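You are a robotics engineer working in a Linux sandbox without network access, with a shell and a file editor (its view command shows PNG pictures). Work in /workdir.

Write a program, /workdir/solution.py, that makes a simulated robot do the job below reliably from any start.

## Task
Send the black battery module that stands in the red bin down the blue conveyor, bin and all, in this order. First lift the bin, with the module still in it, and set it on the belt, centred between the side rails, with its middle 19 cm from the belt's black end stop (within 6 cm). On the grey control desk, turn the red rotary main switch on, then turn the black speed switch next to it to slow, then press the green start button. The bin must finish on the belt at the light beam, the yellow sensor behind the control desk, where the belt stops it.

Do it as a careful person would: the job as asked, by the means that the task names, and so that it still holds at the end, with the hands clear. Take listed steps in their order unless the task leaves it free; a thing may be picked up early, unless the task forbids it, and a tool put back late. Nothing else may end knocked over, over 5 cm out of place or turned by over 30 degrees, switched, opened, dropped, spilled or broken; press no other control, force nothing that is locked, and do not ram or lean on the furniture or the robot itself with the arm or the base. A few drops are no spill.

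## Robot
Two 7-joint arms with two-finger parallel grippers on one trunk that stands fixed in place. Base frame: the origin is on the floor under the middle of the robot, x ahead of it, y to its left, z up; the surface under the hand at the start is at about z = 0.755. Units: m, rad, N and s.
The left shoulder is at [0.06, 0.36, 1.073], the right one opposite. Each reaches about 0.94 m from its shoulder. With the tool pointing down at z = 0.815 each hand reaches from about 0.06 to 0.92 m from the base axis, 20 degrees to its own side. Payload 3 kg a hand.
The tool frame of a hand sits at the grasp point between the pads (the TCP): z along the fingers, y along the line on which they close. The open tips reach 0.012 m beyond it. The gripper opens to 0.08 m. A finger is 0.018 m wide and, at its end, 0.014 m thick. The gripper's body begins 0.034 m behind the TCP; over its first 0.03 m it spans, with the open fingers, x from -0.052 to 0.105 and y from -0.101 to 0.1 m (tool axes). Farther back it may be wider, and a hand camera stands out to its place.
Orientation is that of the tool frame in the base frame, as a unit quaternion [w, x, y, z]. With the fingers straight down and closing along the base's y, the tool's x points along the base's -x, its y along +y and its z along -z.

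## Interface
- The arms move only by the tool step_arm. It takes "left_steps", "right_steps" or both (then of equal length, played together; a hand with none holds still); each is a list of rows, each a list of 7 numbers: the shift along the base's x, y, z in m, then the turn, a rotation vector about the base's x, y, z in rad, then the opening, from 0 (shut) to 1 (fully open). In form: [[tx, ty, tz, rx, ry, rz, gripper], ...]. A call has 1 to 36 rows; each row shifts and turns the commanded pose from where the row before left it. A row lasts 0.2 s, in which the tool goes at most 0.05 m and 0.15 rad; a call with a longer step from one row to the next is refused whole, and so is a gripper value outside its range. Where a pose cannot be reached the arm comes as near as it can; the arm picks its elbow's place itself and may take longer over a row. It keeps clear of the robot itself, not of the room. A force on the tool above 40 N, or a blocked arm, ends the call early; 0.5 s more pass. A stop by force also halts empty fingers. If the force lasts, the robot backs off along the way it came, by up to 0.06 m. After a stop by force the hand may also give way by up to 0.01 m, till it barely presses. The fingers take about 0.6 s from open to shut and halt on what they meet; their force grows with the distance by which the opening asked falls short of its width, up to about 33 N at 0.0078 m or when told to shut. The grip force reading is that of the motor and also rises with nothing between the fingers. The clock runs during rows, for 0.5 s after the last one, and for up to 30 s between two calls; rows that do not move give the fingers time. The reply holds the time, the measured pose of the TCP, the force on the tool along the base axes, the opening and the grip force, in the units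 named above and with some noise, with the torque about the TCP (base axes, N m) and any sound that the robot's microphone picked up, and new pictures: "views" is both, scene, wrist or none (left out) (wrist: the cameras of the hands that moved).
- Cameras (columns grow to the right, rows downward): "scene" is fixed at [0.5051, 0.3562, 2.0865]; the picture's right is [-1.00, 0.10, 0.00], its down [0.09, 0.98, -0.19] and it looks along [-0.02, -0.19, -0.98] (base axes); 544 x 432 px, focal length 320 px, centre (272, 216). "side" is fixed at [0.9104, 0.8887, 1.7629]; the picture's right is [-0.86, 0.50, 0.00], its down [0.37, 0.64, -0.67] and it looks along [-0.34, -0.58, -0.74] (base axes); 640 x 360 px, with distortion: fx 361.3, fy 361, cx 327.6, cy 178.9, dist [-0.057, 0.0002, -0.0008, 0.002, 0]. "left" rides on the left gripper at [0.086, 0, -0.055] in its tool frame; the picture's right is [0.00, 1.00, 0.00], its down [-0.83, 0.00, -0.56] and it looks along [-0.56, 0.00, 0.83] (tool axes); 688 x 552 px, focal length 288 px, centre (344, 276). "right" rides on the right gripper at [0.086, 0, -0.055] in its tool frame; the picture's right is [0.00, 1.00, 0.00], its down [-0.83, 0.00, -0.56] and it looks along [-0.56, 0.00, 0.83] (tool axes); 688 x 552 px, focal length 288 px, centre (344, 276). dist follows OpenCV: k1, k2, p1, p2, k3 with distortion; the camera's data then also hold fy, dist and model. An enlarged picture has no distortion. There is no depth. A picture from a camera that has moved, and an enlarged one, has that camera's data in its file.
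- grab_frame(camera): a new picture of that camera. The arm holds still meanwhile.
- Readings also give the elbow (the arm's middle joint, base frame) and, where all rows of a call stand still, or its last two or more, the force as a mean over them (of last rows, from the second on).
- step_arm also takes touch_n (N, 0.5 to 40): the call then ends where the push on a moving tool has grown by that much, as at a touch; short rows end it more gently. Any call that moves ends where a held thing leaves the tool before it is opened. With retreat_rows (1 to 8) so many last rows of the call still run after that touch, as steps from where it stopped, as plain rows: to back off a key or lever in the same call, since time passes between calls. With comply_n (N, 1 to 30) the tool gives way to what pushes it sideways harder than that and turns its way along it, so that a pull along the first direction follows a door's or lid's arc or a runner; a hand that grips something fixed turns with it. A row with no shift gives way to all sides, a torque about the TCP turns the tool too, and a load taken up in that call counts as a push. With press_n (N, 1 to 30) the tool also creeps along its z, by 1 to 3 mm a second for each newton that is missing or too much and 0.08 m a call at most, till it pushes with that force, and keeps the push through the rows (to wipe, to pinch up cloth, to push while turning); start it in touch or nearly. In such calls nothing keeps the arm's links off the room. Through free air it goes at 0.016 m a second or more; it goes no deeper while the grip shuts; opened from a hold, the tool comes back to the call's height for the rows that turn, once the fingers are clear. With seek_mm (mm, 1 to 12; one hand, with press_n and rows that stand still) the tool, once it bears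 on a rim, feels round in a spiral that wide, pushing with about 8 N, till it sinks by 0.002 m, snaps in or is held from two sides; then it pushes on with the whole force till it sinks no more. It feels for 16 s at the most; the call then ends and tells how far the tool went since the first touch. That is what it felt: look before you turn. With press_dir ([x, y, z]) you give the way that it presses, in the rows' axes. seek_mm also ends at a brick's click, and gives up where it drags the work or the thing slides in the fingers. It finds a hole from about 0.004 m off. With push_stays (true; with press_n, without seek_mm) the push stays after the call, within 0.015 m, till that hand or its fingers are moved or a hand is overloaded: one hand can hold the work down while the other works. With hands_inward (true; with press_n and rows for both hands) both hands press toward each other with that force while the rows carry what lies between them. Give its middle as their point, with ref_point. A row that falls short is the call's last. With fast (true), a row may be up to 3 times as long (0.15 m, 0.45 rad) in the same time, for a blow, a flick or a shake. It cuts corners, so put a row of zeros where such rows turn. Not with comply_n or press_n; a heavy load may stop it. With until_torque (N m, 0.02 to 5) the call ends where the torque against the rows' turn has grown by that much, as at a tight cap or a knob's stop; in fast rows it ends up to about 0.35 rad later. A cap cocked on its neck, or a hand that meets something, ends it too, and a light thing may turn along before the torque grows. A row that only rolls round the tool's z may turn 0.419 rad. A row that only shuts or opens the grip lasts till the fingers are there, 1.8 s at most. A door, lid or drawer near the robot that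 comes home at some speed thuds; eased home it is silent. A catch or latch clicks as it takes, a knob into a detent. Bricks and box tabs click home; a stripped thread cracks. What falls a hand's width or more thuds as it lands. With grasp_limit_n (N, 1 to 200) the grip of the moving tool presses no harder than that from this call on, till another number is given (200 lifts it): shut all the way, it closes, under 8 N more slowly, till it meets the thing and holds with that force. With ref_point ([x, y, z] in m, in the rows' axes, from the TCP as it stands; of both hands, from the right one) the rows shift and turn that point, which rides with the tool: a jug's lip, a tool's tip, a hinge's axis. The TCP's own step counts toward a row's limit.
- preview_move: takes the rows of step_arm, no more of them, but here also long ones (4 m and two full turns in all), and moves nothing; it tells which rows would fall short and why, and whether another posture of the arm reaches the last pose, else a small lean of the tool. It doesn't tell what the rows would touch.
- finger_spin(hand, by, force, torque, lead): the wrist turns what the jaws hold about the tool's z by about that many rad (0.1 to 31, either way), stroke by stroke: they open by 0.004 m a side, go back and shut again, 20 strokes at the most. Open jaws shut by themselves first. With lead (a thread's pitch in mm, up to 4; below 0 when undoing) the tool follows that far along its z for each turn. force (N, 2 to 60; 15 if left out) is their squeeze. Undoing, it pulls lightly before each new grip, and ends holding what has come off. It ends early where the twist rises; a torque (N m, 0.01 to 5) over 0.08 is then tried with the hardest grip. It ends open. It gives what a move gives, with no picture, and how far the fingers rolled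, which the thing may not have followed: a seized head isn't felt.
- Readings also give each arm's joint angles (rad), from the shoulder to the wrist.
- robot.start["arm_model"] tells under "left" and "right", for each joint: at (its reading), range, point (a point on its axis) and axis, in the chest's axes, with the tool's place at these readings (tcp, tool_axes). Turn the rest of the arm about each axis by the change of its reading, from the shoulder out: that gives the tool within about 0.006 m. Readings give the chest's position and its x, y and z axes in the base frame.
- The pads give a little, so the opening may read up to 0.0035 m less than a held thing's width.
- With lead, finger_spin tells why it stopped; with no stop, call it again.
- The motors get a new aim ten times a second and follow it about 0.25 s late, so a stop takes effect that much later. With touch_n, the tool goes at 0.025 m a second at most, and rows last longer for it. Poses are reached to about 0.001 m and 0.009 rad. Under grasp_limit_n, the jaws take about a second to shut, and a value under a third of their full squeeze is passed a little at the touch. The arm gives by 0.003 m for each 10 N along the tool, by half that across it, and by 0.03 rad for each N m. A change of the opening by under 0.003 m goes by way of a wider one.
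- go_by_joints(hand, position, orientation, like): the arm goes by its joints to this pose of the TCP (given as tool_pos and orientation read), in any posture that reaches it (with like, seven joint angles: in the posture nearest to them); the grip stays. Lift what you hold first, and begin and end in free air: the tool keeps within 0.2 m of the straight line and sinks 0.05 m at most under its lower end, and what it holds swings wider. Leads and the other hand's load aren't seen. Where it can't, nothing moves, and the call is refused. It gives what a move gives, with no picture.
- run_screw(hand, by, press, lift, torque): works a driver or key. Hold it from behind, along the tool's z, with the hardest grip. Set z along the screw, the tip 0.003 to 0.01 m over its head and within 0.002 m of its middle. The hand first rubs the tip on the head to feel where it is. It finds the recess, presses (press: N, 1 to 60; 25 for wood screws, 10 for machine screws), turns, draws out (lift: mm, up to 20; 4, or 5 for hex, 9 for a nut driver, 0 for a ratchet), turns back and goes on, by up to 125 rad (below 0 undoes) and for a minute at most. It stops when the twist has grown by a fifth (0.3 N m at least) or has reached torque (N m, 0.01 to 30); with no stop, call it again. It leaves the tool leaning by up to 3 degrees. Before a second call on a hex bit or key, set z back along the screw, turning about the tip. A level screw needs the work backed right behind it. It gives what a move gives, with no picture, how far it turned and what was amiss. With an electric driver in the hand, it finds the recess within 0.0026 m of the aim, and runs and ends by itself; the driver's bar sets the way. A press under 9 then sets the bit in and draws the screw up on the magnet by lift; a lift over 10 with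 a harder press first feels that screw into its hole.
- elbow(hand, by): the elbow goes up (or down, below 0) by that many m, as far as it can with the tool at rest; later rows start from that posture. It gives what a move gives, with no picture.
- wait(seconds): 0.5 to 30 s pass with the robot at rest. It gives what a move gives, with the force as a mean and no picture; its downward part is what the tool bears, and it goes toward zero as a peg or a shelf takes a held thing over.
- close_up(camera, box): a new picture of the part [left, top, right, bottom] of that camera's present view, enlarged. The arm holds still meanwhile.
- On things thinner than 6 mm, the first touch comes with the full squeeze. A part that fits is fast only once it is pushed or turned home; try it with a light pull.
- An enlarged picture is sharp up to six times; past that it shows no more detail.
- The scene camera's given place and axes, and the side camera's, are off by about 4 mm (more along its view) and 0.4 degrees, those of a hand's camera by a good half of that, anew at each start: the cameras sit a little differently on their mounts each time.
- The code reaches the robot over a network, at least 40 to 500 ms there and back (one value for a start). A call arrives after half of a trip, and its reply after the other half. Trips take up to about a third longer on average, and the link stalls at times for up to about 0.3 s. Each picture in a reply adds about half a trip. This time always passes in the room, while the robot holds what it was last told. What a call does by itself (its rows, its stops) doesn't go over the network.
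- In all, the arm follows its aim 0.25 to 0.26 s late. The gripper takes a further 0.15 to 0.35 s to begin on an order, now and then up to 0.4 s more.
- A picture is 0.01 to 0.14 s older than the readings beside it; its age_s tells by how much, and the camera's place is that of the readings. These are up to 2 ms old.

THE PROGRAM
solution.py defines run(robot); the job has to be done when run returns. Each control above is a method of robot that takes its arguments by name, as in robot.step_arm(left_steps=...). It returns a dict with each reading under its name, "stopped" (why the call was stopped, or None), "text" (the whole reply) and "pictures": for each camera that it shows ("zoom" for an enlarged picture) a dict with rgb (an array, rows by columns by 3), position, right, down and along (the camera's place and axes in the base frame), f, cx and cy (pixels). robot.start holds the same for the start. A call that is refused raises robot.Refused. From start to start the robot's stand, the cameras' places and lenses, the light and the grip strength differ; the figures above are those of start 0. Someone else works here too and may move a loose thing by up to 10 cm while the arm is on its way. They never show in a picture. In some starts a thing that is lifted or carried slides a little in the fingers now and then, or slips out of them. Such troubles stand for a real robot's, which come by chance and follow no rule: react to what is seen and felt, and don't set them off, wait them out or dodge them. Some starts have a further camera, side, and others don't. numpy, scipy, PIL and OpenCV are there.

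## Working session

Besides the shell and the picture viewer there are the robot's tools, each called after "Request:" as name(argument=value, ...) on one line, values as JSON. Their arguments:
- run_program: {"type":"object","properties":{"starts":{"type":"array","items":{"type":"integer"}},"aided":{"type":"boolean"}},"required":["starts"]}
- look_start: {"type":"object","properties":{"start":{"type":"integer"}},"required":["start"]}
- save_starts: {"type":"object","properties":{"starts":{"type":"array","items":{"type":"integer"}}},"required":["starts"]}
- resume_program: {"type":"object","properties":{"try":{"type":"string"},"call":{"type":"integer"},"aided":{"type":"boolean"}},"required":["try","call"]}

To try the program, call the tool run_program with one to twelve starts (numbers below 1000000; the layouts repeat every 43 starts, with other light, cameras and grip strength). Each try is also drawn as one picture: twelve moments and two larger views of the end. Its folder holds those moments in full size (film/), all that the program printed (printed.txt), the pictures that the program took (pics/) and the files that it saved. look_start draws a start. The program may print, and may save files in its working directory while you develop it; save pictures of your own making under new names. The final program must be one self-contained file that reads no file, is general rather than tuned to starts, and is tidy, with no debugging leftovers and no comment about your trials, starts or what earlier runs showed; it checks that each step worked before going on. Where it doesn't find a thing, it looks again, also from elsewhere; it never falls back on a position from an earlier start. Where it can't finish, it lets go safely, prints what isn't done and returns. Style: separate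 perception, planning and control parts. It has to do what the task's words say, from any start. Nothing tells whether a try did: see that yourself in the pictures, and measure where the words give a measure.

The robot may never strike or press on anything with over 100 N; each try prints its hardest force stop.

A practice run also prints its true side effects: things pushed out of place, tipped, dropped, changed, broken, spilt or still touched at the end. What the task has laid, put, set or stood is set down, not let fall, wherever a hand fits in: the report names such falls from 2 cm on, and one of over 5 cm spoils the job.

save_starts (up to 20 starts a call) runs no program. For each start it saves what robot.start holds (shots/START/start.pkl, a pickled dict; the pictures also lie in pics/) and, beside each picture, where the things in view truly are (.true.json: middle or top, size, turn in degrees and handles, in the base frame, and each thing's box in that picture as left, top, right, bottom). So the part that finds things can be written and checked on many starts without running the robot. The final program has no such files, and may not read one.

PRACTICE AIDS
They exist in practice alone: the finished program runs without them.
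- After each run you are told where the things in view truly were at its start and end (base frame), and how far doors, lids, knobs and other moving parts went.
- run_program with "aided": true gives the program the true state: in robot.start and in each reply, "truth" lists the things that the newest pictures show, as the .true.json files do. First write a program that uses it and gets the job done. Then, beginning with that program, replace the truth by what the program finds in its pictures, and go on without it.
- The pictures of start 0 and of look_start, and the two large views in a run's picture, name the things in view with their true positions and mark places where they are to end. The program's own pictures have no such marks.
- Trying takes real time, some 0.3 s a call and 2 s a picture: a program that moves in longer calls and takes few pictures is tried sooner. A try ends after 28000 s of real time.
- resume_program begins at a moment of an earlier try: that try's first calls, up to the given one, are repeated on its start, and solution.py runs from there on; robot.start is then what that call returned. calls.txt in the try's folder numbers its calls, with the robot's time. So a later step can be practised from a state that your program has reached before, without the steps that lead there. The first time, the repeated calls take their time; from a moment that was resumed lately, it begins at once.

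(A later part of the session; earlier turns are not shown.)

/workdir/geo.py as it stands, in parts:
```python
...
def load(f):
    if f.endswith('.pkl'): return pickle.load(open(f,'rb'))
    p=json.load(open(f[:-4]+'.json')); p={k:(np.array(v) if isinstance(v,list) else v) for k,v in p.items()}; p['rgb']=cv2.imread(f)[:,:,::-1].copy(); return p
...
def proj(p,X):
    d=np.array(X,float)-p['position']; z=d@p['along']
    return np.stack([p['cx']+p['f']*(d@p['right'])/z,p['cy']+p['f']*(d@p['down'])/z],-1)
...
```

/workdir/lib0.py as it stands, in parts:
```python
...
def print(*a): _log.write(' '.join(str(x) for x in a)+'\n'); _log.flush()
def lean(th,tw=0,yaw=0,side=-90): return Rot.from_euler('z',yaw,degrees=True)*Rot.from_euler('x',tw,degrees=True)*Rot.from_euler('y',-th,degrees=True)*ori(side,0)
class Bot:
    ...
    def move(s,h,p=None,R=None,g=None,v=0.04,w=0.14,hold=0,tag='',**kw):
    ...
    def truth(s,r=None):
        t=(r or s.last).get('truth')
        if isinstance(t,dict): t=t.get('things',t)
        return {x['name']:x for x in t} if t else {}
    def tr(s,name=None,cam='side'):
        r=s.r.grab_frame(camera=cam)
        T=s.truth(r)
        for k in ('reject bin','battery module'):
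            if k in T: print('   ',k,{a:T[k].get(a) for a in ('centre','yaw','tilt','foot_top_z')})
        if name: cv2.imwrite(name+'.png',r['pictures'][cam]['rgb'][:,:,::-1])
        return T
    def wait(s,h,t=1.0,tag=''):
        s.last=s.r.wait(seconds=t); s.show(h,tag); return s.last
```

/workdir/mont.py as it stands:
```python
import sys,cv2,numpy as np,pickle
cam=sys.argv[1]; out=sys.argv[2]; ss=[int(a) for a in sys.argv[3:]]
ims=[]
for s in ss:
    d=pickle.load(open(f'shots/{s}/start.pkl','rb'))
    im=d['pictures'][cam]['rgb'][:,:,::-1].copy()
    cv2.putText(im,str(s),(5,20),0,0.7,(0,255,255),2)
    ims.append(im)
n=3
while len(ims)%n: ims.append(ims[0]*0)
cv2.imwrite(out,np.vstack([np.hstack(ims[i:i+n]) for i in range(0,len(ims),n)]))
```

```bash
cd /workdir; grep RES runs/012_start5/log.txt; grep -c . runs/012_start5/log.txt; python - <<'EOF'
import json
for cam in ('scene','side','left'):
    t=json.load(open(f'shots/5/pics/000_{cam}.true.json'));t=t.get('things',t) if isinstance(t,dict) else t
    for x in t:
        if x['name'] in('reject bin','battery module'): print(x)
EOF
```

```text
RES 0.004 23 0 -90 m [0.   0.07] z 0.8544 gap0 0.0099 21.0 [(10, 0.77, -9.9, [-0.36, 0.85], 0.0117), (10, 0.77, -10.9, [-0.35, 0.83], 0.0117)]
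RES 0.012 23 10 -90 m [0.    0.071] z 0.8575 gap0 0.0097 20.6 [(3, 0.795, -9.5, [-0.33, 0.87], 0.0115), (3, 0.795, -9.8, [-0.32, 0.86], 0.0115)]
RES 0.02 23 20 -90 m [0.001 0.07 ] z 0.8617 gap0 0.0099 21.5 [(4, 0.789, -11.1, [-0.29, 0.87], 0.0119), (4, 0.789, -11.1, [-0.26, 0.84], 0.012)]
RES 0.03 23 30 -90 m [0.002 0.071] z 0.8662 gap0 0.0101 15.0 [(0, 0.771, 5.5, [0.04, -0.02], 0.0), (0, 0.771, 6.1, [-0.02, -0.03], 0.0)]
RES 0.004 19 0 -90 m [0.005 0.068] z 0.8553 gap0 0.0082 20.8 [(9, 0.77, -9.2, [-0.34, 0.81], 0.012), (9, 0.77, -9.2, [-0.3, 0.81], 0.012)]
RES 0.02 19 20 -90 m [0.006 0.07 ] z 0.8638 gap0 0.0085 20.9 [(9, 0.778, -9.4, [-0.29, 0.85], 0.0126), (9, 0.778, -10.3, [-0.26, 0.86], 0.0126)]
RES 0.024 28 20 -90 m [0.007 0.07 ] z 0.8602 gap0 0.0114 21.0 [(3, 0.794, -10.6, [-0.12, 0.9], 0.013), (3, 0.794, -10.5, [-0.08, 0.92], 0.013)]
RES 0.004 28 0 -90 m [0.007 0.07 ] z 0.8527 gap0 0.0115 21.4 [(11, 0.77, -8.8, [-0.23, 0.88], 0.0129), (11, 0.77, -11.0, [-0.21, 0.84], 0.0131)]
98
{'name': 'reject bin', 'centre': [0.58, 0.65, 0.831], 'size': [0.17, 0.28, 0.12], 'yaw': 0.0, 'tilt': 0, 'foot_top_z': [0.771, 0.891], 'handles': [[0.58, 0.513, 0.833]], 'box': [342, 302, 453, 403]}
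{'name': 'reject bin', 'centre': [0.58, 0.65, 0.831], 'size': [0.17, 0.28, 0.12], 'yaw': 0.0, 'tilt': 0, 'foot_top_z': [0.771, 0.891], 'handles': [[0.58, 0.513, 0.833]], 'box': [445, 99, 544, 172]}
{'name': 'reject bin', 'centre': [0.58, 0.65, 0.831], 'size': [0.17, 0.28, 0.12], 'yaw': 0.0, 'tilt': 0, 'foot_top_z': [0.771, 0.891], 'handles': [[0.58, 0.513, 0.833]]}
```

```bash
cd /workdir; sed -n 27,52p runs/012_start5/log.txt | cut -c1-230; ls runs/012_start5/pics | head -30
```

```text
 left t 59.6 p [0.4925, 0.6659, 0.9605] erot [ 0.002 -0.001 -0.004] F [0.1, -0.3, 0.2] M [-0.01, 0.03, -0.01] gap 0.0444 0.1 stop None []
 left t 61.5 p [0.4935, 0.6668, 0.8843] erot [-0.001  0.007 -0.002] F [-0.3, -0.6, -0.1] M [0.03, 0.02, 0.0] gap 0.0444 0.1 stop None []
 left t 64.5 p [0.4933, 0.6674, 0.8614] erot [-0.004  0.007 -0.003] F [-0.1, 0.3, -0.2] M [0.01, -0.02, 0.04] gap 0.0444 0.1 stop stopped in row 11 (left hand): the force on the tool changed by as much as was asked; the commanded 
 left t 66.8 p [0.4928, 0.6676, 0.8615] erot [0.    0.004 0.005] F [2.4, 0.9, 3.1] M [-0.14, 0.12, 0.18] gap 0.0099 20.9 stop None []
 left t 69.8 p [0.4927, 0.6682, 0.871] erot [ 0.001 -0.002  0.003] F [-0.3, 1.0, -7.5] M [-0.33, 0.63, -0.03] gap 0.011 20.7 stop None []
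 left t 71.9 p [0.4919, 0.6672, 0.896] erot [-0.003 -0.004 -0.004] F [-0.9, 0.3, -9.9] M [-0.28, 0.85, -0.03] gap 0.0119 21.1 stop None []
 left t 74.2 p [0.4924, 0.6677, 0.8962] erot [-0.003 -0.004 -0.004] F [0.4, -0.7, -11.1] M [-0.29, 0.87, 0.0] gap 0.0119 20.9 stop None []
 left t 77.2 p [0.4924, 0.6677, 0.8962] erot [-0.003 -0.004 -0.004] F [-0.5, 0.0, -11.1] M [-0.26, 0.84, 0.02] gap 0.012 21.5 stop None []
RES 0.02 23 20 -90 m [0.001 0.07 ] z 0.8617 gap0 0.0099 21.5 [(4, 0.789, -11.1, [-0.29, 0.87], 0.0119), (4, 0.789, -11.1, [-0.26, 0.84], 0.012)]
 left t 80.1 p [0.4933, 0.6676, 0.864] erot [ 0.014 -0.021  0.004] F [-0.6, -0.5, -7.0] M [0.03, 0.42, 0.05] gap 0.0106 20.4 stop None []
 left t 83.2 p [0.4934, 0.6676, 0.8632] erot [ 0.005 -0.004  0.003] F [-0.8, -0.6, -0.2] M [-0.03, 0.01, 0.0] gap 0.0437 0.0 stop None []
 left t 85.7 p [0.4924, 0.6692, 0.9913] erot [ 0.006 -0.003  0.004] F [0.2, 0.1, 0.9] M [0.01, -0.04, 0.01] gap 0.0437 0.1 stop None []
 left t 88.3 p [0.4927, 0.6789, 0.9591] erot [-0.    -0.006  0.002] F [0.1, -0.6, -0.3] M [-0.04, 0.01, -0.02] gap 0.0437 0.1 stop None []
 left t 90.8 p [0.4926, 0.6787, 0.8845] erot [-0.    -0.006  0.002] F [-1.0, -1.1, -0.5] M [-0.02, 0.0, -0.01] gap 0.0437 0.1 stop None []
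 left t 93.4 p [0.4937, 0.6793, 0.8659] erot [-0.    -0.006  0.002] F [-0.3, 0.1, -0.2] M [0.02, -0.02, 0.03] gap 0.0437 0.1 stop stopped in row 9 (left hand): the force on the tool changed by as much as was asked; the commanded p
 left t 95.5 p [0.4941, 0.6791, 0.8662] erot [-0.001  0.003  0.004] F [0.2, 0.3, 0.1] M [-0.42, 0.11, 0.06] gap 0.0101 21.1 stop None []
 left t 97.0 p [0.494, 0.6786, 0.8738] erot [-0.002  0.021 -0.001] F [-0.1, -0.6, -9.4] M [-0.14, 0.73, -0.04] gap 0.0105 20.5 stop None []
 left t 99.1 p [0.4933, 0.6791, 0.9048] erot [ 0.003 -0.003  0.003] F [-3.7, -2.7, 11.6] M [-0.08, 0.05, 0.0] gap 0.0 15.3 stop None []
 left t 101.5 p [0.4934, 0.6791, 0.9047] erot [ 0.005 -0.004  0.001] F [-1.7, -0.1, 5.5] M [0.04, -0.02, 0.02] gap 0.0 15.2 stop None []
 left t 104.5 p [0.4934, 0.6791, 0.9047] erot [ 0.005 -0.004  0.001] F [-2.1, -0.9, 6.1] M [-0.02, -0.03, -0.01] gap 0.0 15.0 stop None []
RES 0.03 23 30 -90 m [0.002 0.071] z 0.8662 gap0 0.0101 15.0 [(0, 0.771, 5.5, [0.04, -0.02], 0.0), (0, 0.771, 6.1, [-0.02, -0.03], 0.0)]
 left t 106.2 p [0.4937, 0.6791, 0.9049] erot [ 0.056 -0.032  0.001] F [0.6, -0.9, 0.4] M [0.01, 0.02, 0.02] gap 0.0 15.2 stop stopped in row 1 (left hand): the held thing left the tool; the commanded pose is now the measured one 
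 left t 108.5 p [0.4934, 0.6791, 0.9048] erot [0. 0. 0.] F [-0.1, -0.4, 0.4] M [-0.01, 0.0, 0.01] gap 0.0438 0.1 stop None []
 left t 110.2 p [0.4928, 0.6793, 0.9967] erot [-0.001  0.002 -0.001] F [0.5, 0.6, 0.5] M [-0.02, 0.02, 0.0] gap 0.0438 0.2 stop None []
 left t 112.9 p [0.5001, 0.654, 0.9601] erot [0.004 0.001 0.003] F [-0.9, -0.3, 1.7] M [-0.01, 0.0, 0.03] gap 0.0438 0.1 stop None []
 left t 114.7 p [0.5011, 0.6538, 0.8857] erot [0.004 0.001 0.003] F [0.0, 0.5, 0.6] M [0.01, 0.02, -0.02] gap 0.0438 0.0 stop None []
000_left.json
000_left.png
000_right.json
000_right.png
000_scene.json
000_scene.png
000_side.json
000_side.png
001_scene.json
001_scene.png
003_left.json
003_left.png
014_left.json
014_left.png
017_left.json
017_left.png
022_left.json
022_left.png
033_left.json
033_left.png
035_left.json
035_left.png
040_left.json
040_left.png
051_left.json
051_left.png
054_left.json
054_left.png
059_left.json
059_left.png
```

```bash
cd /workdir; cat > e8.py <<'EOF'
def pose(b):
    T=b.truth(b.r.grab_frame(camera='left'))
    B=T['reject bin']; M=T.get('battery module')
    return B,M
def trial(b,dy,th,tw,side=-90,lift=0.03,lim=19):
    B,M=pose(b); c=np.array(B['centre']); yaw=B['yaw']
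    Z=Rot.from_euler('z',yaw,degrees=True)
    m=Z.inv().apply(np.array(M['centre'])-c)
    R=lean(th,tw,yaw,side); g=c+Z.apply([-0.083,dy+m[1]-0.07,0])-0.003*R.apply([0,0,1])
    b.move('left',[g[0],g[1],0.96],R,g=0.55,v=0.03)
    b.move('left',[g[0],g[1],0.885],v=0.02)
    b.move('left',[g[0],g[1],0.84],v=0.003,touch_n=4)
    p=np.array(b.last['left_tool_pos'])+[0,0,0.0003]
    b.move('left',p,g=0,hold=3,grasp_limit_n=lim)
    g0=b.last['left_finger_gap']
    b.move('left',p+[0,0,lift],v=0.004)
    out=[]
    for k in range(2):
        if k:
            for d in (0.06,0): b.move('left',p+[d,0,lift],v=0.015)
        L=b.wait('left',1.5); B,M=pose(b)
        dz=B['centre'][2]-c[2]-(L['left_tool_pos'][2]-p[2]); ft=B['centre'][2]-0.06-B['foot_top_z'][0]
        al,be=np.degrees(np.linalg.solve([[-0.083,dy],[0.085,0.14]],[dz,ft]))
        out.append('tilt %d pry %.1f tors %.1f foot %.3f M %s gap %.4f'%(B['tilt'],al,be,B['foot_top_z'][0],L['left_moment'][:2],L['left_finger_gap']))
    print('RES',dy,th,tw,'m',m.round(3)[:2],'z',p[2].round(4),'gap0',g0,L['left_grip_force'],' | '.join(out))
    b.move('left',p+[0,0,0.002],R,v=0.005)
    b.move('left',g=0.55,hold=3)
    b.move('left',p+[0,0,0.13],v=0.03)
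def run(robot):
    b=Bot(robot)
    T=b.tr(None,'scene'); c=np.array(T['reject bin']['centre'])
    b.move('left',[c[0]-0.08,c[1],1.05],lean(23),g=0.55)
    for a in [(0.028,28,20),(0.034,32,20),(0.022,30,12),(0.016,26,12),(0.02,26,16),(0.024,26,20),(0.028,26,25),(0.038,36,16)]:
        trial(b,*a)
EOF
cat lib0.py e8.py > solution.py
```

```text
(no output)
```

Request:
run_program(starts=[5,0], aided=true)

```text
start 5: the program ran to its end; ended at 238 s after 122 calls; force stops 1, the hardest at 40 N; side effects: none; picture: runs/013_start5/film.png
truly, at the start (base frame, m): reject bin middle [0.58, 0.65, 0.831], turned 0.0 degrees; conveyor loading spot top [0.835, 0.23, 0.76], turned -90.0 degrees; bench main switch middle [0.505, -0.49, 0.769], turned to -45.0 degrees (shut -45.0, open 45.0); belt speed switch middle [0.505, -0.42, 0.769], turned to 45.0 degrees (shut -45.0, open 45.0); belt start button middle [0.505, -0.21, 0.765], slid to -0.0 (shut 0.0, open 0.004); conveyor light beam top [0.835, -0.37, 0.76], turned -90.0 degrees; test button middle [0.525, -0.05, 0.75], slid to -0.0 (shut 0.0, open 0.004); bench emergency stop middle [0.6, -0.47, 0.789], slid to 0.0 (shut 0.0, open 0.008); belt direction switch middle [0.505, -0.345, 0.769], turned to 45.0 degrees (shut -45.0, open 45.0); belt stop button middle [0.505, -0.27, 0.765], slid to -0.0 (shut 0.0, open 0.004)
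truly, at the end (base frame, m): reject bin middle [0.572, 0.623, 0.831], turned -19.0 degrees; conveyor loading spot top [0.835, 0.23, 0.76], turned -90.0 degrees; bench main switch middle [0.505, -0.49, 0.769], turned to -45.0 degrees (shut -45.0, open 45.0); belt speed switch middle [0.505, -0.42, 0.769], turned to 45.0 degrees (shut -45.0, open 45.0); belt start button middle [0.505, -0.21, 0.765], slid to -0.0 (shut 0.0, open 0.004); conveyor light beam top [0.835, -0.37, 0.76], turned -90.0 degrees; battery module middle [0.596, 0.689, 0.855], turned -110.0 degrees; small wooden pallet middle [0.651, 0.701, 0.738], turned -90.0 degrees; bench emergency stop middle [0.6, -0.47, 0.789], slid to 0.0 (shut 0.0, open 0.008); belt direction switch middle [0.505, -0.345, 0.769], turned to 45.0 degrees (shut -45.0, open 45.0); belt stop button middle [0.505, -0.27, 0.765], slid to -0.0 (shut 0.0, open 0.004)
truly, parts that move: bench main switch turns from -45 (shut) to 45 (open) degrees: -45 at the start, -45 to -45 on the way, -45 at the end; belt speed switch turns from -45 (shut) to 45 (open) degrees: 45 at the start, 45 to 45 on the way, 45 at the end; belt start button slides from 0 (shut) to 4 (open) mm: -0 at the start, -0 to -0 on the way, -0 at the end; test button slides from 0 (shut) to 4 (open) mm: -0 at the start, -0 to -0 on the way, -0 at the end; bench emergency stop slides from 0 (shut) to 8 (open) mm: 0 at the start, 0 to 0 on the way, 0 at the end; belt direction switch turns from -45 (shut) to 45 (open) degrees: 45 at the start, 45 to 45 on the way, 45 at the end; belt stop button slides from 0 (shut) to 4 (open) mm: -0 at the start, -0 to -0 on the way, -0 at the end; charger switch turns from -45 (shut) to 45 (open) degrees: -45 at the start, -45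 to -45 on the way, -45 at the end

start 0: the program ran to its end; ended at 211 s after 122 calls; force stops 0; side effects: none; picture: runs/013_start0/film.png
truly, at the start (base frame, m): reject bin middle [0.58, 0.6, 0.831], turned 0.0 degrees; conveyor loading spot top [0.835, 0.18, 0.76], turned -90.0 degrees; bench main switch middle [0.505, -0.54, 0.769], turned to -45.0 degrees (shut -45.0, open 45.0); belt speed switch middle [0.505, -0.47, 0.769], turned to 45.0 degrees (shut -45.0, open 45.0); belt start button middle [0.505, -0.26, 0.765], slid to -0.0 (shut 0.0, open 0.004); conveyor light beam top [0.835, -0.42, 0.76], turned -90.0 degrees; battery module middle [0.58, 0.67, 0.855], turned -90.0 degrees; bench emergency stop middle [0.6, -0.52, 0.789], slid to 0.0 (shut 0.0, open 0.008); belt direction switch middle [0.505, -0.395, 0.769], turned to 45.0 degrees (shut -45.0, open 45.0); belt stop button middle [0.505, -0.32, 0.765], slid to -0.0 (shut 0.0, open 0.004); small wooden pallet middle [0.65, 0.65, 0.738], turned -90.0 degrees; rag middle [0.62, 0.26, 0.708], its own corners [[0.557, 0.324, 0.706], [0.556, 0.318, 0.708], [0.56, 0.318, 0.709], [0.563, 0.322, 0.711]], 27% lying open
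truly, at the end (base frame, m): reject bin middle [0.569, 0.581, 0.831], turned -19.0 degrees; conveyor loading spot top [0.835, 0.18, 0.76], turned -90.0 degrees; bench main switch middle [0.505, -0.54, 0.769], turned to -45.0 degrees (shut -45.0, open 45.0); belt speed switch middle [0.505, -0.47, 0.769], turned to 45.0 degrees (shut -45.0, open 45.0); belt start button middle [0.505, -0.26, 0.765], slid to -0.0 (shut 0.0, open 0.004); conveyor light beam top [0.835, -0.42, 0.76], turned -90.0 degrees; battery module middle [0.592, 0.646, 0.855], turned -110.0 degrees; small wooden pallet middle [0.65, 0.65, 0.738], turned -90.0 degrees; bench emergency stop middle [0.6, -0.52, 0.789], slid to 0.0 (shut 0.0, open 0.008); belt direction switch middle [0.505, -0.395, 0.769], turned to 45.0 degrees (shut -45.0, open 45.0); belt stop button middle [0.505, -0.32, 0.765], slid to -0.0 (shut 0.0, open 0.004)
truly, parts that move: bench main switch turns from -45 (shut) to 45 (open) degrees: -45 at the start, -45 to -45 on the way, -45 at the end; belt speed switch turns from -45 (shut) to 45 (open) degrees: 45 at the start, 45 to 45 on the way, 45 at the end; belt start button slides from 0 (shut) to 4 (open) mm: -0 at the start, -0 to -0 on the way, -0 at the end; bench emergency stop slides from 0 (shut) to 8 (open) mm: 0 at the start, 0 to 0 on the way, 0 at the end; belt direction switch turns from -45 (shut) to 45 (open) degrees: 45 at the start, 45 to 45 on the way, 45 at the end; belt stop button slides from 0 (shut) to 4 (open) mm: -0 at the start, -0 to -0 on the way, -0 at the end
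```

```bash
cd /workdir; grep -h RES runs/013_start*/log.txt
```

```text
RES 0.028 28 20 m [0.   0.07] z 0.8601 gap0 0.0118 21.1 tilt 2 pry 2.1 tors -0.1 foot 0.794 M [-0.16, 0.89] gap 0.0132 | tilt 2 pry 1.9 tors 0.0 foot 0.795 M [-0.15, 0.82] gap 0.0133
RES 0.034 32 20 m [-0.001  0.07 ] z 0.858 gap0 0.0159 20.4 tilt 1 pry 2.7 tors -1.2 foot 0.795 M [0.08, 0.85] gap 0.0153 | tilt 1 pry 2.5 tors -0.7 foot 0.794 M [0.01, 0.86] gap 0.0153
RES 0.022 30 12 m [0.   0.07] z 0.8563 gap0 0.014 20.3 tilt 0 pry 1.6 tors -0.6 foot 0.797 M [-0.04, 0.88] gap 0.0139 | tilt 1 pry 1.4 tors -0.0 foot 0.796 M [-0.04, 0.88] gap 0.0139
RES 0.016 26 12 m [-0.001  0.07 ] z 0.8571 gap0 0.0109 20.7 tilt 1 pry 1.3 tors 0.0 foot 0.798 M [-0.02, 0.9] gap 0.0121 | tilt 1 pry 1.3 tors 0.4 foot 0.797 M [-0.06, 0.9] gap 0.0122
RES 0.02 26 16 m [-0.001  0.07 ] z 0.8588 gap0 0.0108 20.7 tilt 2 pry 2.2 tors -0.5 foot 0.793 M [-0.02, 0.87] gap 0.0119 | tilt 2 pry 2.2 tors -0.1 foot 0.796 M [-0.03, 0.86] gap 0.0120
RES 0.024 26 20 m [-0.    0.07] z 0.8607 gap0 0.0109 20.7 tilt 2 pry 3.3 tors -0.8 foot 0.793 M [0.02, 0.85] gap 0.0121 | tilt 3 pry 3.6 tors -0.6 foot 0.792 M [0.01, 0.85] gap 0.0125
RES 0.028 26 25 m [-0.     0.071] z 0.8625 gap0 0.0109 19.9 tilt 2 pry 2.8 tors -0.1 foot 0.794 M [0.07, 0.81] gap 0.0120 | tilt 3 pry 3.2 tors 0.1 foot 0.791 M [0.05, 0.85] gap 0.0123
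RES 0.038 36 16 m [-0.     0.069] z 0.8539 gap0 0.0202 19.1 tilt 1 pry 5.9 tors -3.2 foot 0.789 M [0.2, 0.79] gap 0.0166 | tilt 1 pry 6.1 tors -2.9 foot 0.789 M [0.21, 0.8] gap 0.0167
RES 0.028 28 20 m [0.   0.07] z 0.8595 gap0 0.0115 21.3 tilt 1 pry 0.2 tors 0.7 foot 0.798 M [-0.13, 0.82] gap 0.0119 | tilt 0 pry 0.7 tors -0.5 foot 0.798 M [-0.13, 0.84] gap 0.0120
RES 0.034 32 20 m [-0.002  0.07 ] z 0.8587 gap0 0.016 21.4 tilt 3 pry -0.1 tors 2.1 foot 0.797 M [-0.01, 0.89] gap 0.0129 | tilt 2 pry -0.0 tors 1.6 foot 0.798 M [0.0, 0.85] gap 0.0130
RES 0.022 30 12 m [-0.     0.071] z 0.856 gap0 0.0139 20.7 tilt 4 pry 9.6 tors -3.0 foot 0.777 M [-0.09, 0.87] gap 0.0143 | tilt 5 pry 10.3 tors -3.0 foot 0.776 M [-0.08, 0.81] gap 0.0146
RES 0.016 26 12 m [0.   0.07] z 0.857 gap0 0.0106 21.3 tilt 2 pry 14.8 tors -7.4 foot 0.771 M [-0.09, 0.65] gap 0.0114 | tilt 3 pry 15.8 tors -7.5 foot 0.771 M [-0.05, 0.7] gap 0.0124
RES 0.02 26 16 m [0.001 0.072] z 0.8596 gap0 0.0108 20.6 tilt 0 pry 0.1 tors 0.3 foot 0.800 M [-0.1, 0.88] gap 0.0116 | tilt 3 pry 3.7 tors 1.0 foot 0.788 M [-0.08, 0.87] gap 0.0122
RES 0.024 26 20 m [-0.     0.071] z 0.8598 gap0 0.011 21.2 tilt 1 pry 1.7 tors -0.2 foot 0.797 M [-0.03, 0.85] gap 0.0116 | tilt 2 pry 2.5 tors -0.3 foot 0.794 M [-0.01, 0.86] gap 0.0117
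RES 0.028 26 25 m [-0.001  0.072] z 0.8637 gap0 0.0107 20.9 tilt 2 pry 2.1 tors -0.1 foot 0.795 M [0.03, 0.86] gap 0.0117 | tilt 3 pry 2.8 tors 0.3 foot 0.792 M [0.01, 0.86] gap 0.0123
RES 0.038 36 16 m [-0.001  0.072] z 0.8551 gap0 0.019 21.3 tilt 6 pry -1.4 tors 4.9 foot 0.797 M [0.21, 0.84] gap 0.0131 | tilt 6 pry -1.1 tors 4.4 foot 0.796 M [0.19, 0.88] gap 0.0132
```

```bash
cd /workdir; grep -n "stop stopped" runs/013_start5/log.txt | grep -v "as much as" | cut -c1-260; cat grid.py; python grid.py pics/g.png 3 runs/004_start0/v[1-9].png; python - <<'EOF'
import sys; sys.path.insert(0,'.')
from geo import *
for i in range(1,10):
    p=load(f'runs/004_start0/v{i}.pkl'); print(i,np.round(p['position'],3),np.round(p['along'],2),p['rgb'].shape,p['f'])
EOF
```

```text
52: left t 116.2 p [0.4945, 0.6631, 0.8771] erot [ 0.002 -0.007  0.001] F [0.0, 1.8, -6.8] M [-0.07, 0.52, 0.0] gap 0.0113 21.0 stop stopped in row 6 (left hand): the force on the tool passed its limit at 40 N (the readings are from after the  ['stops so far: 
import sys,cv2,numpy as np
out=sys.argv[1]; n=int(sys.argv[2]); fs=sys.argv[3:]
ims=[cv2.imread(f) for f in fs]
H=max(i.shape[0] for i in ims); W=max(i.shape[1] for i in ims)
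o=[]
for f,i in zip(fs,ims):
    c=np.zeros((H,W,3),np.uint8); c[:i.shape[0],:i.shape[1]]=i
    cv2.putText(c,'/'.join(f.split('/')[-3:])[-34:],(5,16),0,0.5,(0,255,255),1); o.append(c)
while len(o)%n: o.append(o[0]*0)
cv2.imwrite(out,np.vstack([np.hstack(o[i:i+n]) for i in range(0,len(o),n)]))
1 [0.512 0.599 1.154] [ 0.56 -0.   -0.83] (552, 688, 3) 288.2
2 [0.578 0.6   1.172] [ 0.  0. -1.] (552, 688, 3) 288.2
3 [0.579 0.334 1.103] [ 0.    0.56 -0.83] (552, 688, 3) 288.2
4 [0.58  0.276 0.984] [ 0.    0.56 -0.83] (552, 688, 3) 288.2
5 [0.282 0.601 0.921] [ 0.81 -0.   -0.58] (552, 688, 3) 288.2
6 [0.715 0.25  1.102] [ 0.56  0.   -0.83] (552, 688, 3) 288.2
7 [ 0.433 -0.47   0.976] [ 0.56 -0.   -0.83] (552, 688, 3) 288.2
8 [ 0.508 -0.499  0.953] [ 0. -0. -1.] (552, 688, 3) 288.2
9 [ 0.365 -0.498  0.885] [ 0.56 -0.   -0.83] (552, 688, 3) 288.2
```

View /workdir/pics/g.png

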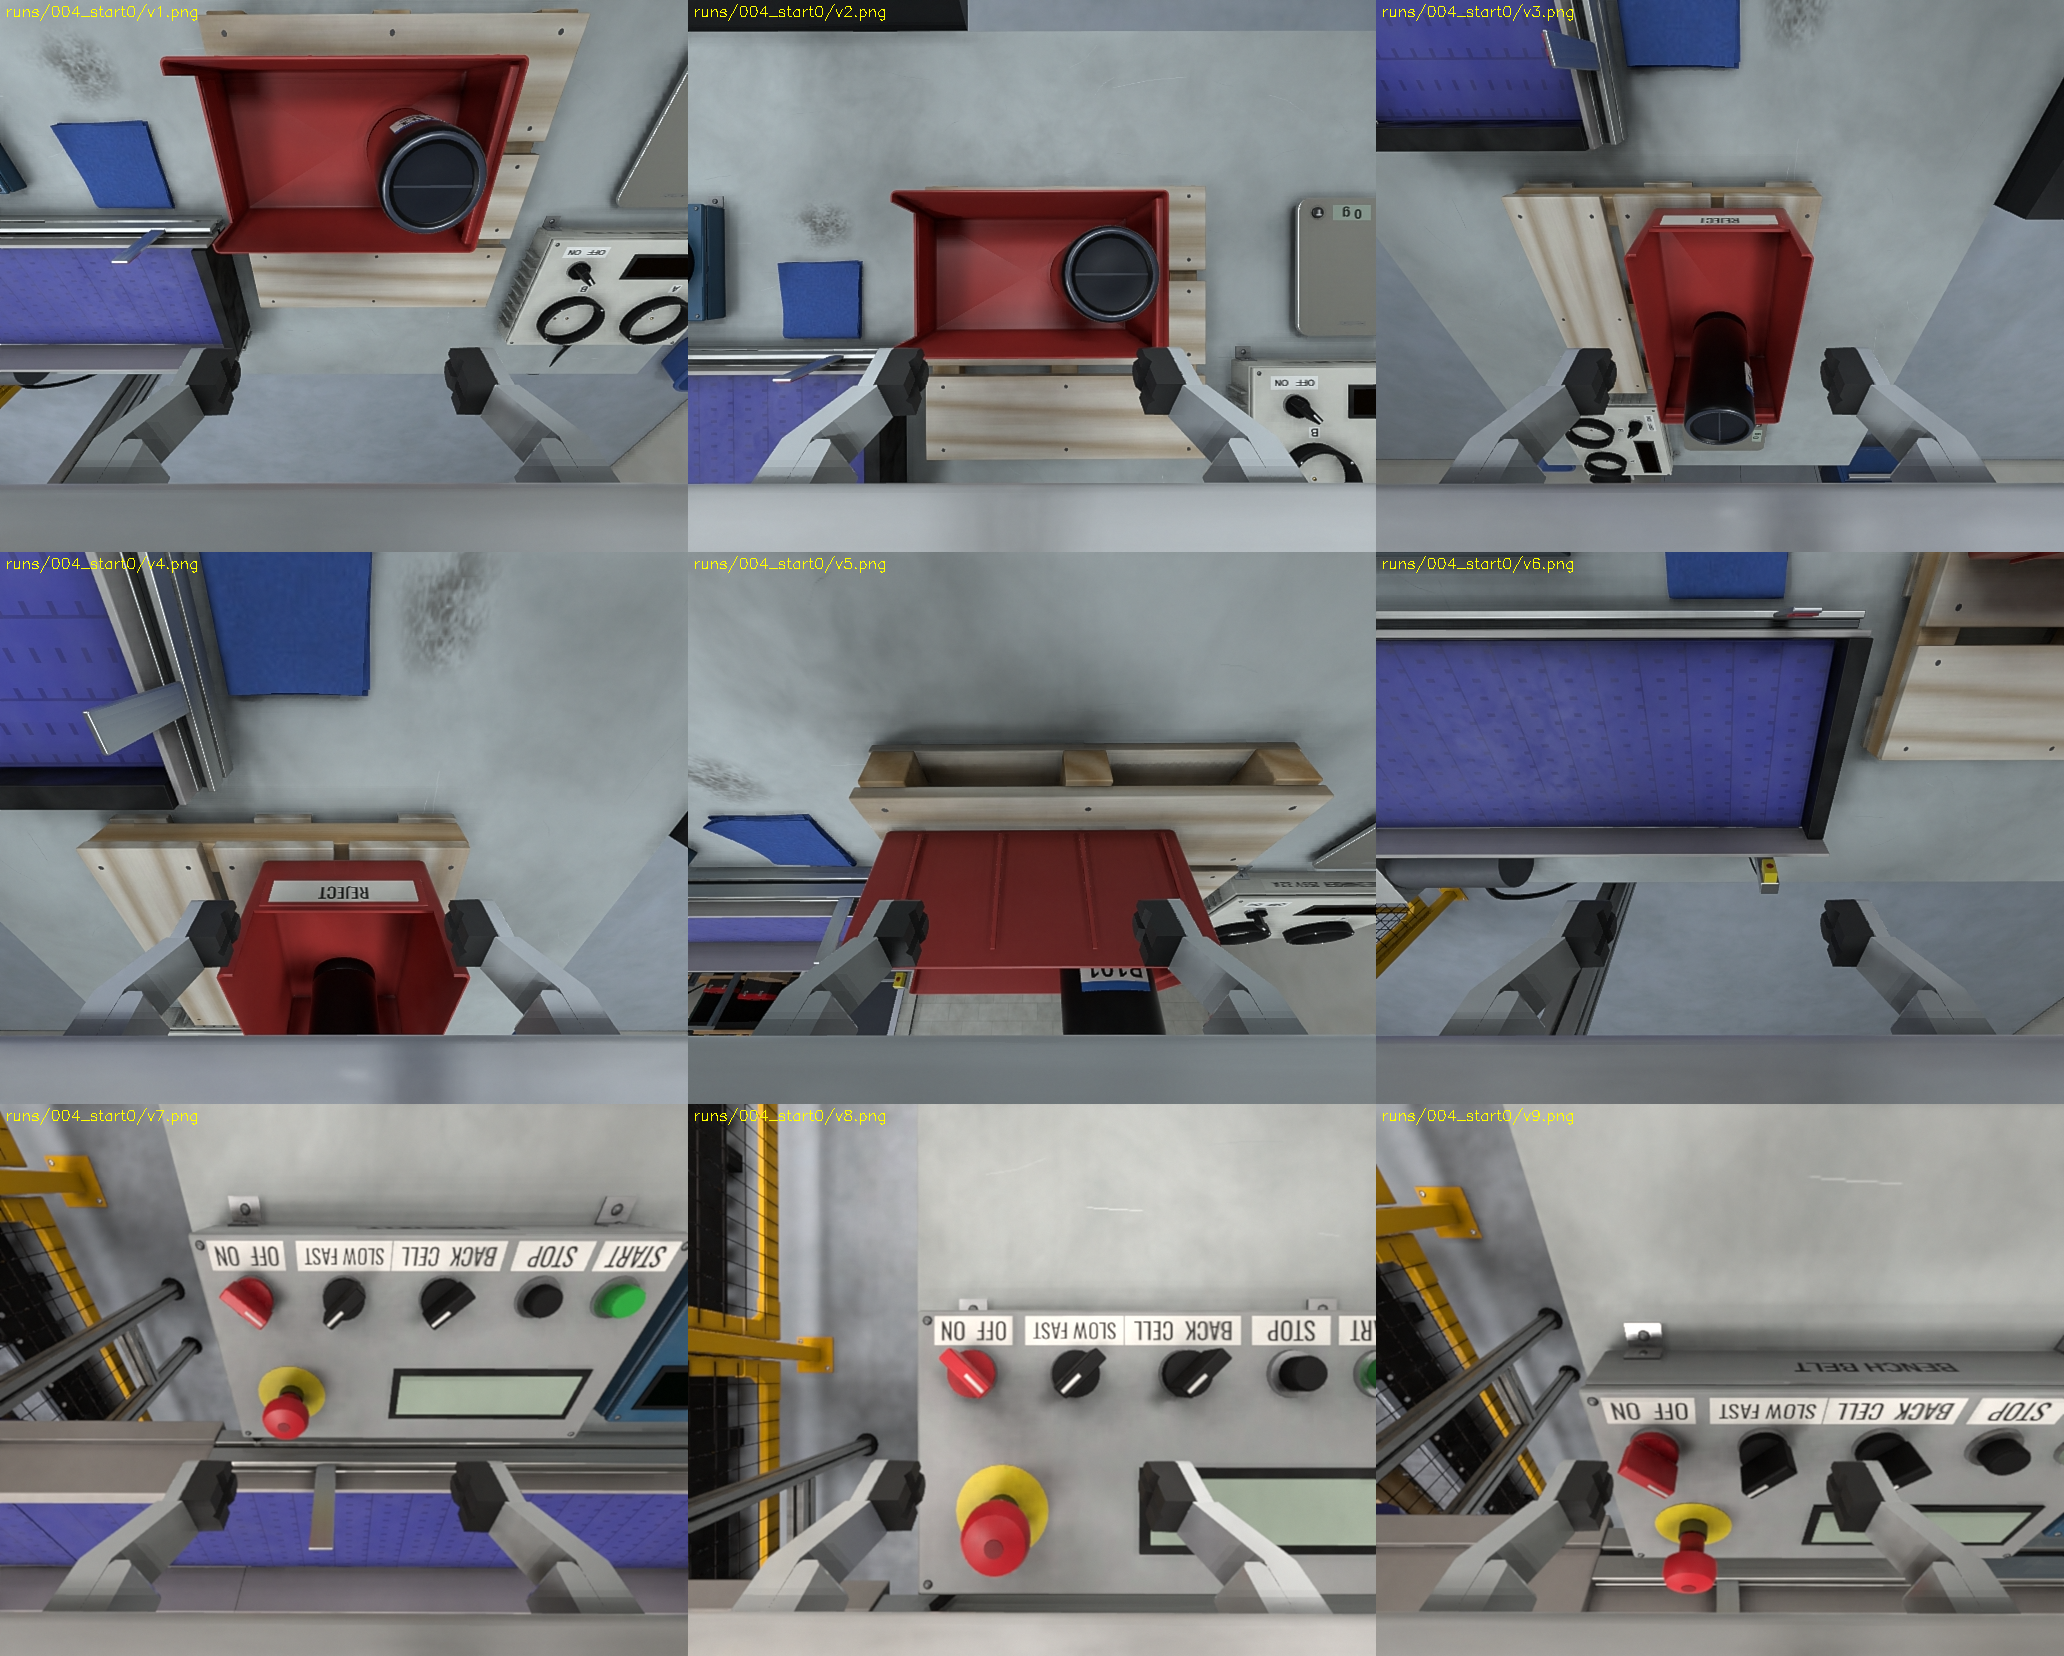

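```bash
cd /workdir; sed -n 46,58p runs/013_start5/log.txt | cut -c1-420
```

```text
 left t 104.6 p [0.4951, 0.6637, 0.8844] erot [-0.001  0.023  0.002] F [-0.7, 0.0, -8.7] M [-0.08, 0.64, -0.08] gap 0.0113 21.2 stop None []
 left t 107.0 p [0.4952, 0.6637, 0.8845] erot [-0.001  0.023  0.002] F [-0.3, -0.2, -8.4] M [-0.09, 0.65, -0.06] gap 0.0114 21.3 stop None []
 left t 109.3 p [0.5531, 0.6631, 0.8889] erot [-0.001  0.024  0.008] F [-4.9, -1.9, -4.8] M [-0.04, 0.7, 0.16] gap 0.0123 20.9 stop None []
 left t 111.1 p [0.4946, 0.6631, 0.8874] erot [0.002 0.016 0.003] F [0.3, 0.9, -8.4] M [0.01, 0.44, -0.03] gap 0.0123 20.5 stop None []
 left t 113.5 p [0.4942, 0.6636, 0.887] erot [ 0.001  0.006 -0.003] F [-0.9, 0.2, -9.2] M [-0.05, 0.7, 0.06] gap 0.0124 21.3 stop None []
RES 0.016 26 12 m [0.   0.07] z 0.857 gap0 0.0106 21.3 tilt 2 pry 14.8 tors -7.4 foot 0.771 M [-0.09, 0.65] gap 0.0114 | tilt 3 pry 15.8 tors -7.5 foot 0.771 M [-0.05, 0.7] gap 0.0124
 left t 116.2 p [0.4945, 0.6631, 0.8771] erot [ 0.002 -0.007  0.001] F [0.0, 1.8, -6.8] M [-0.07, 0.52, 0.0] gap 0.0113 21.0 stop stopped in row 6 (left hand): the force on the tool passed its limit at 40 N (the readings are from after the  ['stops so far: 1, the hardest at 40 N']
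 left t 118.5 p [0.495, 0.664, 0.877] erot [-0.001 -0.004 -0.002] F [-0.6, -0.3, 0.1] M [0.01, 0.03, 0.01] gap 0.0439 0.0 stop None ['stops so far: 1, the hardest at 40 N']
 left t 120.9 p [0.4964, 0.6647, 0.9872] erot [-0.001 -0.004 -0.002] F [-0.2, -0.3, -1.1] M [0.04, 0.01, 0.0] gap 0.0439 0.2 stop None ['stops so far: 1, the hardest at 40 N']
 left t 122.6 p [0.4994, 0.6677, 0.9595] erot [-0.002 -0.002 -0.001] F [-0.3, -0.3, 0.3] M [0.04, 0.01, 0.01] gap 0.0439 0.0 stop None ['stops so far: 1, the hardest at 40 N']
 left t 124.3 p [0.4973, 0.6665, 0.8847] erot [-0.002 -0.002 -0.001] F [0.1, 0.0, -0.2] M [0.02, 0.01, 0.0] gap 0.0439 0.1 stop None ['stops so far: 1, the hardest at 40 N']
 left t 127.4 p [0.4974, 0.6669, 0.8593] erot [-0.004 -0.004 -0.001] F [0.5, 0.2, -0.4] M [0.01, 0.03, -0.04] gap 0.0439 0.1 stop stopped in row 11 (left hand): the force on the tool changed by as much as was asked; the commanded pose now l ['stops so far: 1, the hardest at 40 N']
 left t 129.7 p [0.497, 0.6672, 0.8594] erot [0.001 0.017 0.004] F [0.5, 2.6, 1.4] M [-0.11, 0.52, 0.17] gap 0.0108 21.3 stop None ['stops so far: 1, the hardest at 40 N']
```

```bash
cd /workdir; ls runs/013_start5/pics/*.png | tr '\n' ' ' | sed 's#runs/013_start5/pics/##g'; cd runs/013_start5/pics; f=($(ls *_left.png)); cd /workdir; python grid.py pics/g.png 3 runs/013_start5/pics/{${f[1]},${f[2]},${f[4]},${f[8]},${f[11]},${f[13]}}; python -c "
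import cv2;i=cv2.imread('pics/g.png');cv2.imwrite('pics/g.png',cv2.resize(i,None,fx=.7,fy=.7,interpolation=cv2.INTER_AREA))"
```

```text
000_left.png 000_right.png 000_scene.png 000_side.png 001_scene.png 003_left.png 013_left.png 018_left.png 023_left.png 033_left.png 038_left.png 043_left.png 052_left.png 058_left.png 063_left.png 072_left.png 077_left.png 082_left.png 091_left.png 096_left.png 101_left.png 109_left.png 114_left.png 119_left.png 127_left.png 132_left.png 137_left.png 145_left.png 149_left.png 
```

View /workdir/pics/g.png

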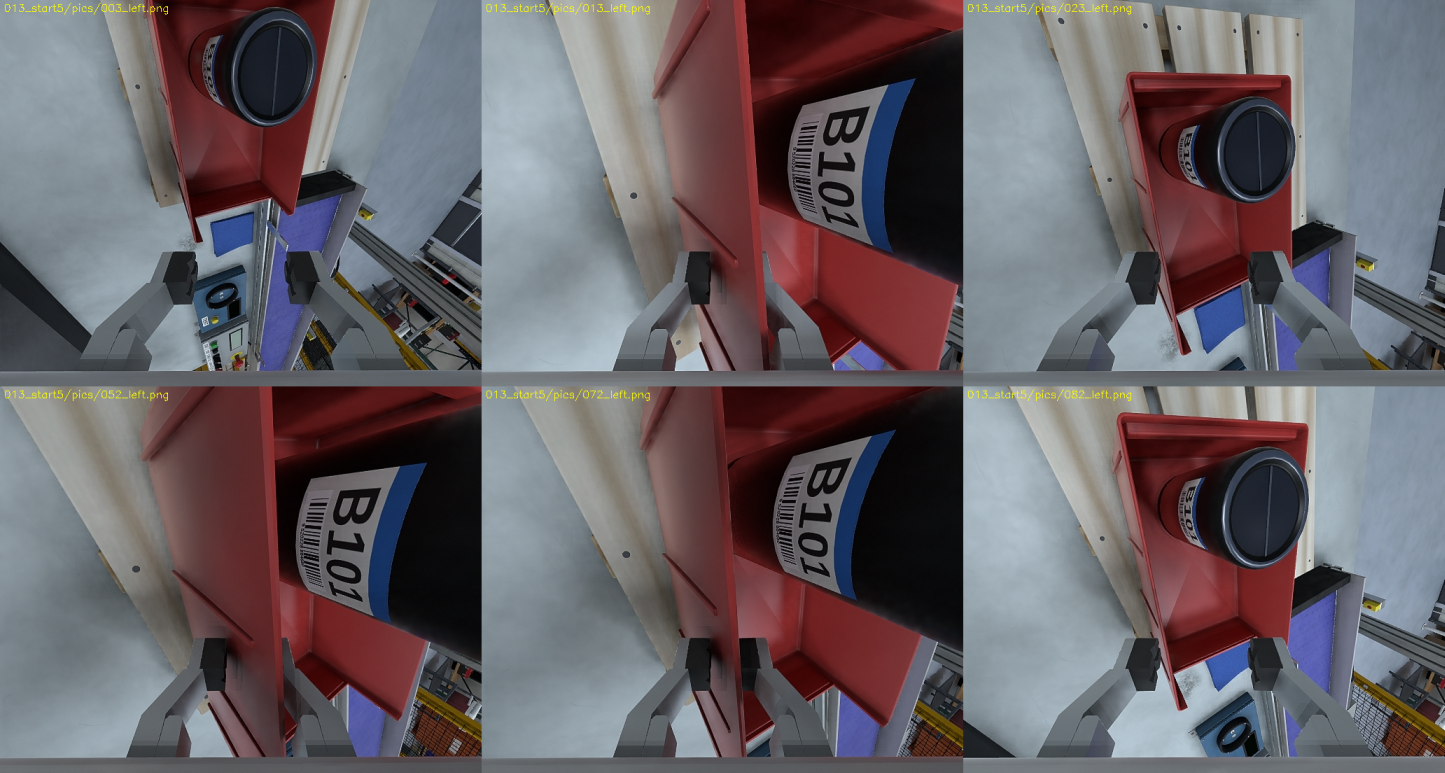

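```bash
cd /workdir; cat tab.py | head -20; cat > col.py <<'EOF'
from geo import *
import pickle
from tab import truth
rows={}
for s in range(60):
    st=pickle.load(open(f'shots/{s}/start.pkl','rb')); T=truth(s)
    try: dy=T['conveyor loading spot']['top'][1]-0.18
    except KeyError: continue
    for cam in ('scene','left','right'):
        p=st['pictures'][cam]
        for n,X in dict(belt=[0.835,0.1+dy,0.76],belt2=[0.835,-0.4+dy,0.76],rag=[0.62,0.26+dy,0.71],bin=[0.58,0.55+dy,0.775],green=[0.505,-0.26+dy,0.77],main=[0.505,-0.54+dy,0.775],table=[0.4,0.2+dy,0.705],wood=[0.78,0.65+dy,0.771],lcd=[0.6,-0.37+dy,0.755]).items():
            if (np.array(X)-p['position'])@p['along']<0.05: continue
            u,v=proj(p,X).round().astype(int); H,W=p['rgb'].shape[:2]
            if 2<u<W-2 and 2<v<(H-2 if cam=='scene' else 340): rows.setdefault((n,cam=='scene'),[]).append(p['rgb'][v-1:v+2,u-1:u+2].reshape(-1,3).mean(0))
for k,v in sorted(rows.items()):
    v=np.array(v); c=v/v.sum(1,keepdims=True)
    print(k,len(v),'sum',np.percentile(v.sum(1),[5,50,95]).round(),'r',np.percentile(c[:,0],[2,20,50,80,98]).round(2),'g',np.percentile(c[:,1],[2,20,50,80,98]).round(2),'b',np.percentile(c[:,2],[2,20,50,80,98]).round(2))
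EOF
python col.py 2>&1 | tail -20; python mont.py scene pics/g.png 7 8 9 10 11 12 13 14 15 16 17 18
```

```text
import json,pickle,sys,os,glob
def truth(s):
    T={}
    for f in glob.glob(f'shots/{s}/pics/*.true.json'):
        for t in json.load(open(f))['things']: T[t['name']]=t
    return T
if __name__=='__main__':
  for s in range(60):
    if not os.path.exists(f'shots/{s}'): continue
    T=truth(s)
    d=pickle.load(open(f'shots/{s}/start.pkl','rb'))
    g=lambda n,k:T.get(n,{}).get(k)
    print(s,'bin',g('reject bin','centre'),g('reject bin','size'),g('reject bin','yaw'),'mod',g('battery module','centre'),'load',g('conveyor loading spot','top'),g('conveyor loading spot','yaw'),'beam',g('conveyor light beam','top'))
    print('    ',[(k.split()[1][:2],g(k,'centre'),g(k,'now')) for k in ['bench main switch','belt speed switch','belt direction switch','belt start button']],len(d['pictures']),[k for k in T if k not in ['reject bin','battery module','conveyor loading spot','conveyor light beam','bench main switch','belt speed switch','belt direction switch','belt start button','belt stop button','bench emergency stop','small wooden pallet']])
('belt', False) 16 sum [252. 312. 369.] r [0.23 0.24 0.24 0.25 0.25] g [0.25 0.25 0.25 0.25 0.26] b [0.49 0.5  0.5  0.51 0.52]
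('belt', True) 60 sum [292. 323. 352.] r [0.24 0.25 0.25 0.26 0.27] g [0.25 0.26 0.26 0.26 0.27] b [0.46 0.48 0.48 0.5  0.5 ]
('belt2', False) 15 sum [261. 317. 399.] r [0.24 0.24 0.24 0.25 0.26] g [0.24 0.25 0.25 0.26 0.26] b [0.48 0.5  0.51 0.51 0.52]
('belt2', True) 60 sum [301. 341. 380.] r [0.24 0.25 0.26 0.27 0.28] g [0.25 0.26 0.27 0.27 0.28] b [0.44 0.46 0.47 0.49 0.5 ]
('bin', False) 37 sum [156. 202. 227.] r [0.58 0.62 0.63 0.64 0.66] g [0.18 0.18 0.19 0.19 0.22] b [0.16 0.17 0.18 0.19 0.2 ]
('bin', True) 60 sum [184. 238. 296.] r [0.47 0.53 0.58 0.6  0.62] g [0.19 0.2  0.22 0.23 0.27] b [0.19 0.2  0.21 0.23 0.26]
('green', False) 82 sum [241. 284. 423.] r [0.16 0.16 0.17 0.24 0.27] g [0.44 0.48 0.58 0.6  0.61] b [0.23 0.24 0.24 0.27 0.3 ]
('green', True) 60 sum [260. 338. 517.] r [0.21 0.23 0.27 0.3  0.32] g [0.35 0.38 0.44 0.49 0.51] b [0.27 0.28 0.3  0.32 0.34]
('lcd', False) 82 sum [434. 491. 601.] r [0.31 0.31 0.32 0.33 0.33] g [0.35 0.35 0.35 0.36 0.36] b [0.31 0.32 0.33 0.33 0.34]
('lcd', True) 60 sum [451. 492. 552.] r [0.3  0.31 0.32 0.33 0.34] g [0.35 0.35 0.35 0.35 0.36] b [0.31 0.32 0.33 0.34 0.34]
('main', False) 62 sum [133. 304. 475.] r [0.39 0.52 0.58 0.66 0.72] g [0.12 0.15 0.2  0.23 0.3 ] b [0.16 0.18 0.22 0.25 0.3 ]
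('main', True) 60 sum [175. 291. 433.] r [0.35 0.42 0.49 0.57 0.63] g [0.17 0.2  0.25 0.29 0.32] b [0.19 0.22 0.26 0.29 0.34]
('rag', False) 61 sum [241. 285. 352.] r [0.18 0.19 0.2  0.2  0.21] g [0.28 0.28 0.29 0.29 0.29] b [0.5  0.51 0.52 0.52 0.53]
('rag', True) 60 sum [256. 275. 314.] r [0.18 0.19 0.19 0.2  0.21] g [0.28 0.28 0.29 0.29 0.29] b [0.5  0.51 0.52 0.52 0.54]
('table', False) 57 sum [422. 503. 604.] r [0.31 0.32 0.32 0.33 0.34] g [0.33 0.34 0.34 0.34 0.34] b [0.33 0.33 0.34 0.35 0.35]
('table', True) 60 sum [423. 486. 549.] r [0.31 0.32 0.32 0.33 0.34] g [0.33 0.34 0.34 0.34 0.34] b [0.32 0.33 0.34 0.35 0.35]
('wood', False) 9 sum [162. 198. 519.] r [0.37 0.41 0.63 0.65 0.66] g [0.18 0.18 0.19 0.3  0.33] b [0.16 0.17 0.18 0.29 0.3 ]
('wood', True) 58 sum [423. 466. 534.] r [0.34 0.35 0.36 0.36 0.38] g [0.33 0.33 0.34 0.34 0.34] b [0.29 0.3  0.31 0.31 0.32]
```

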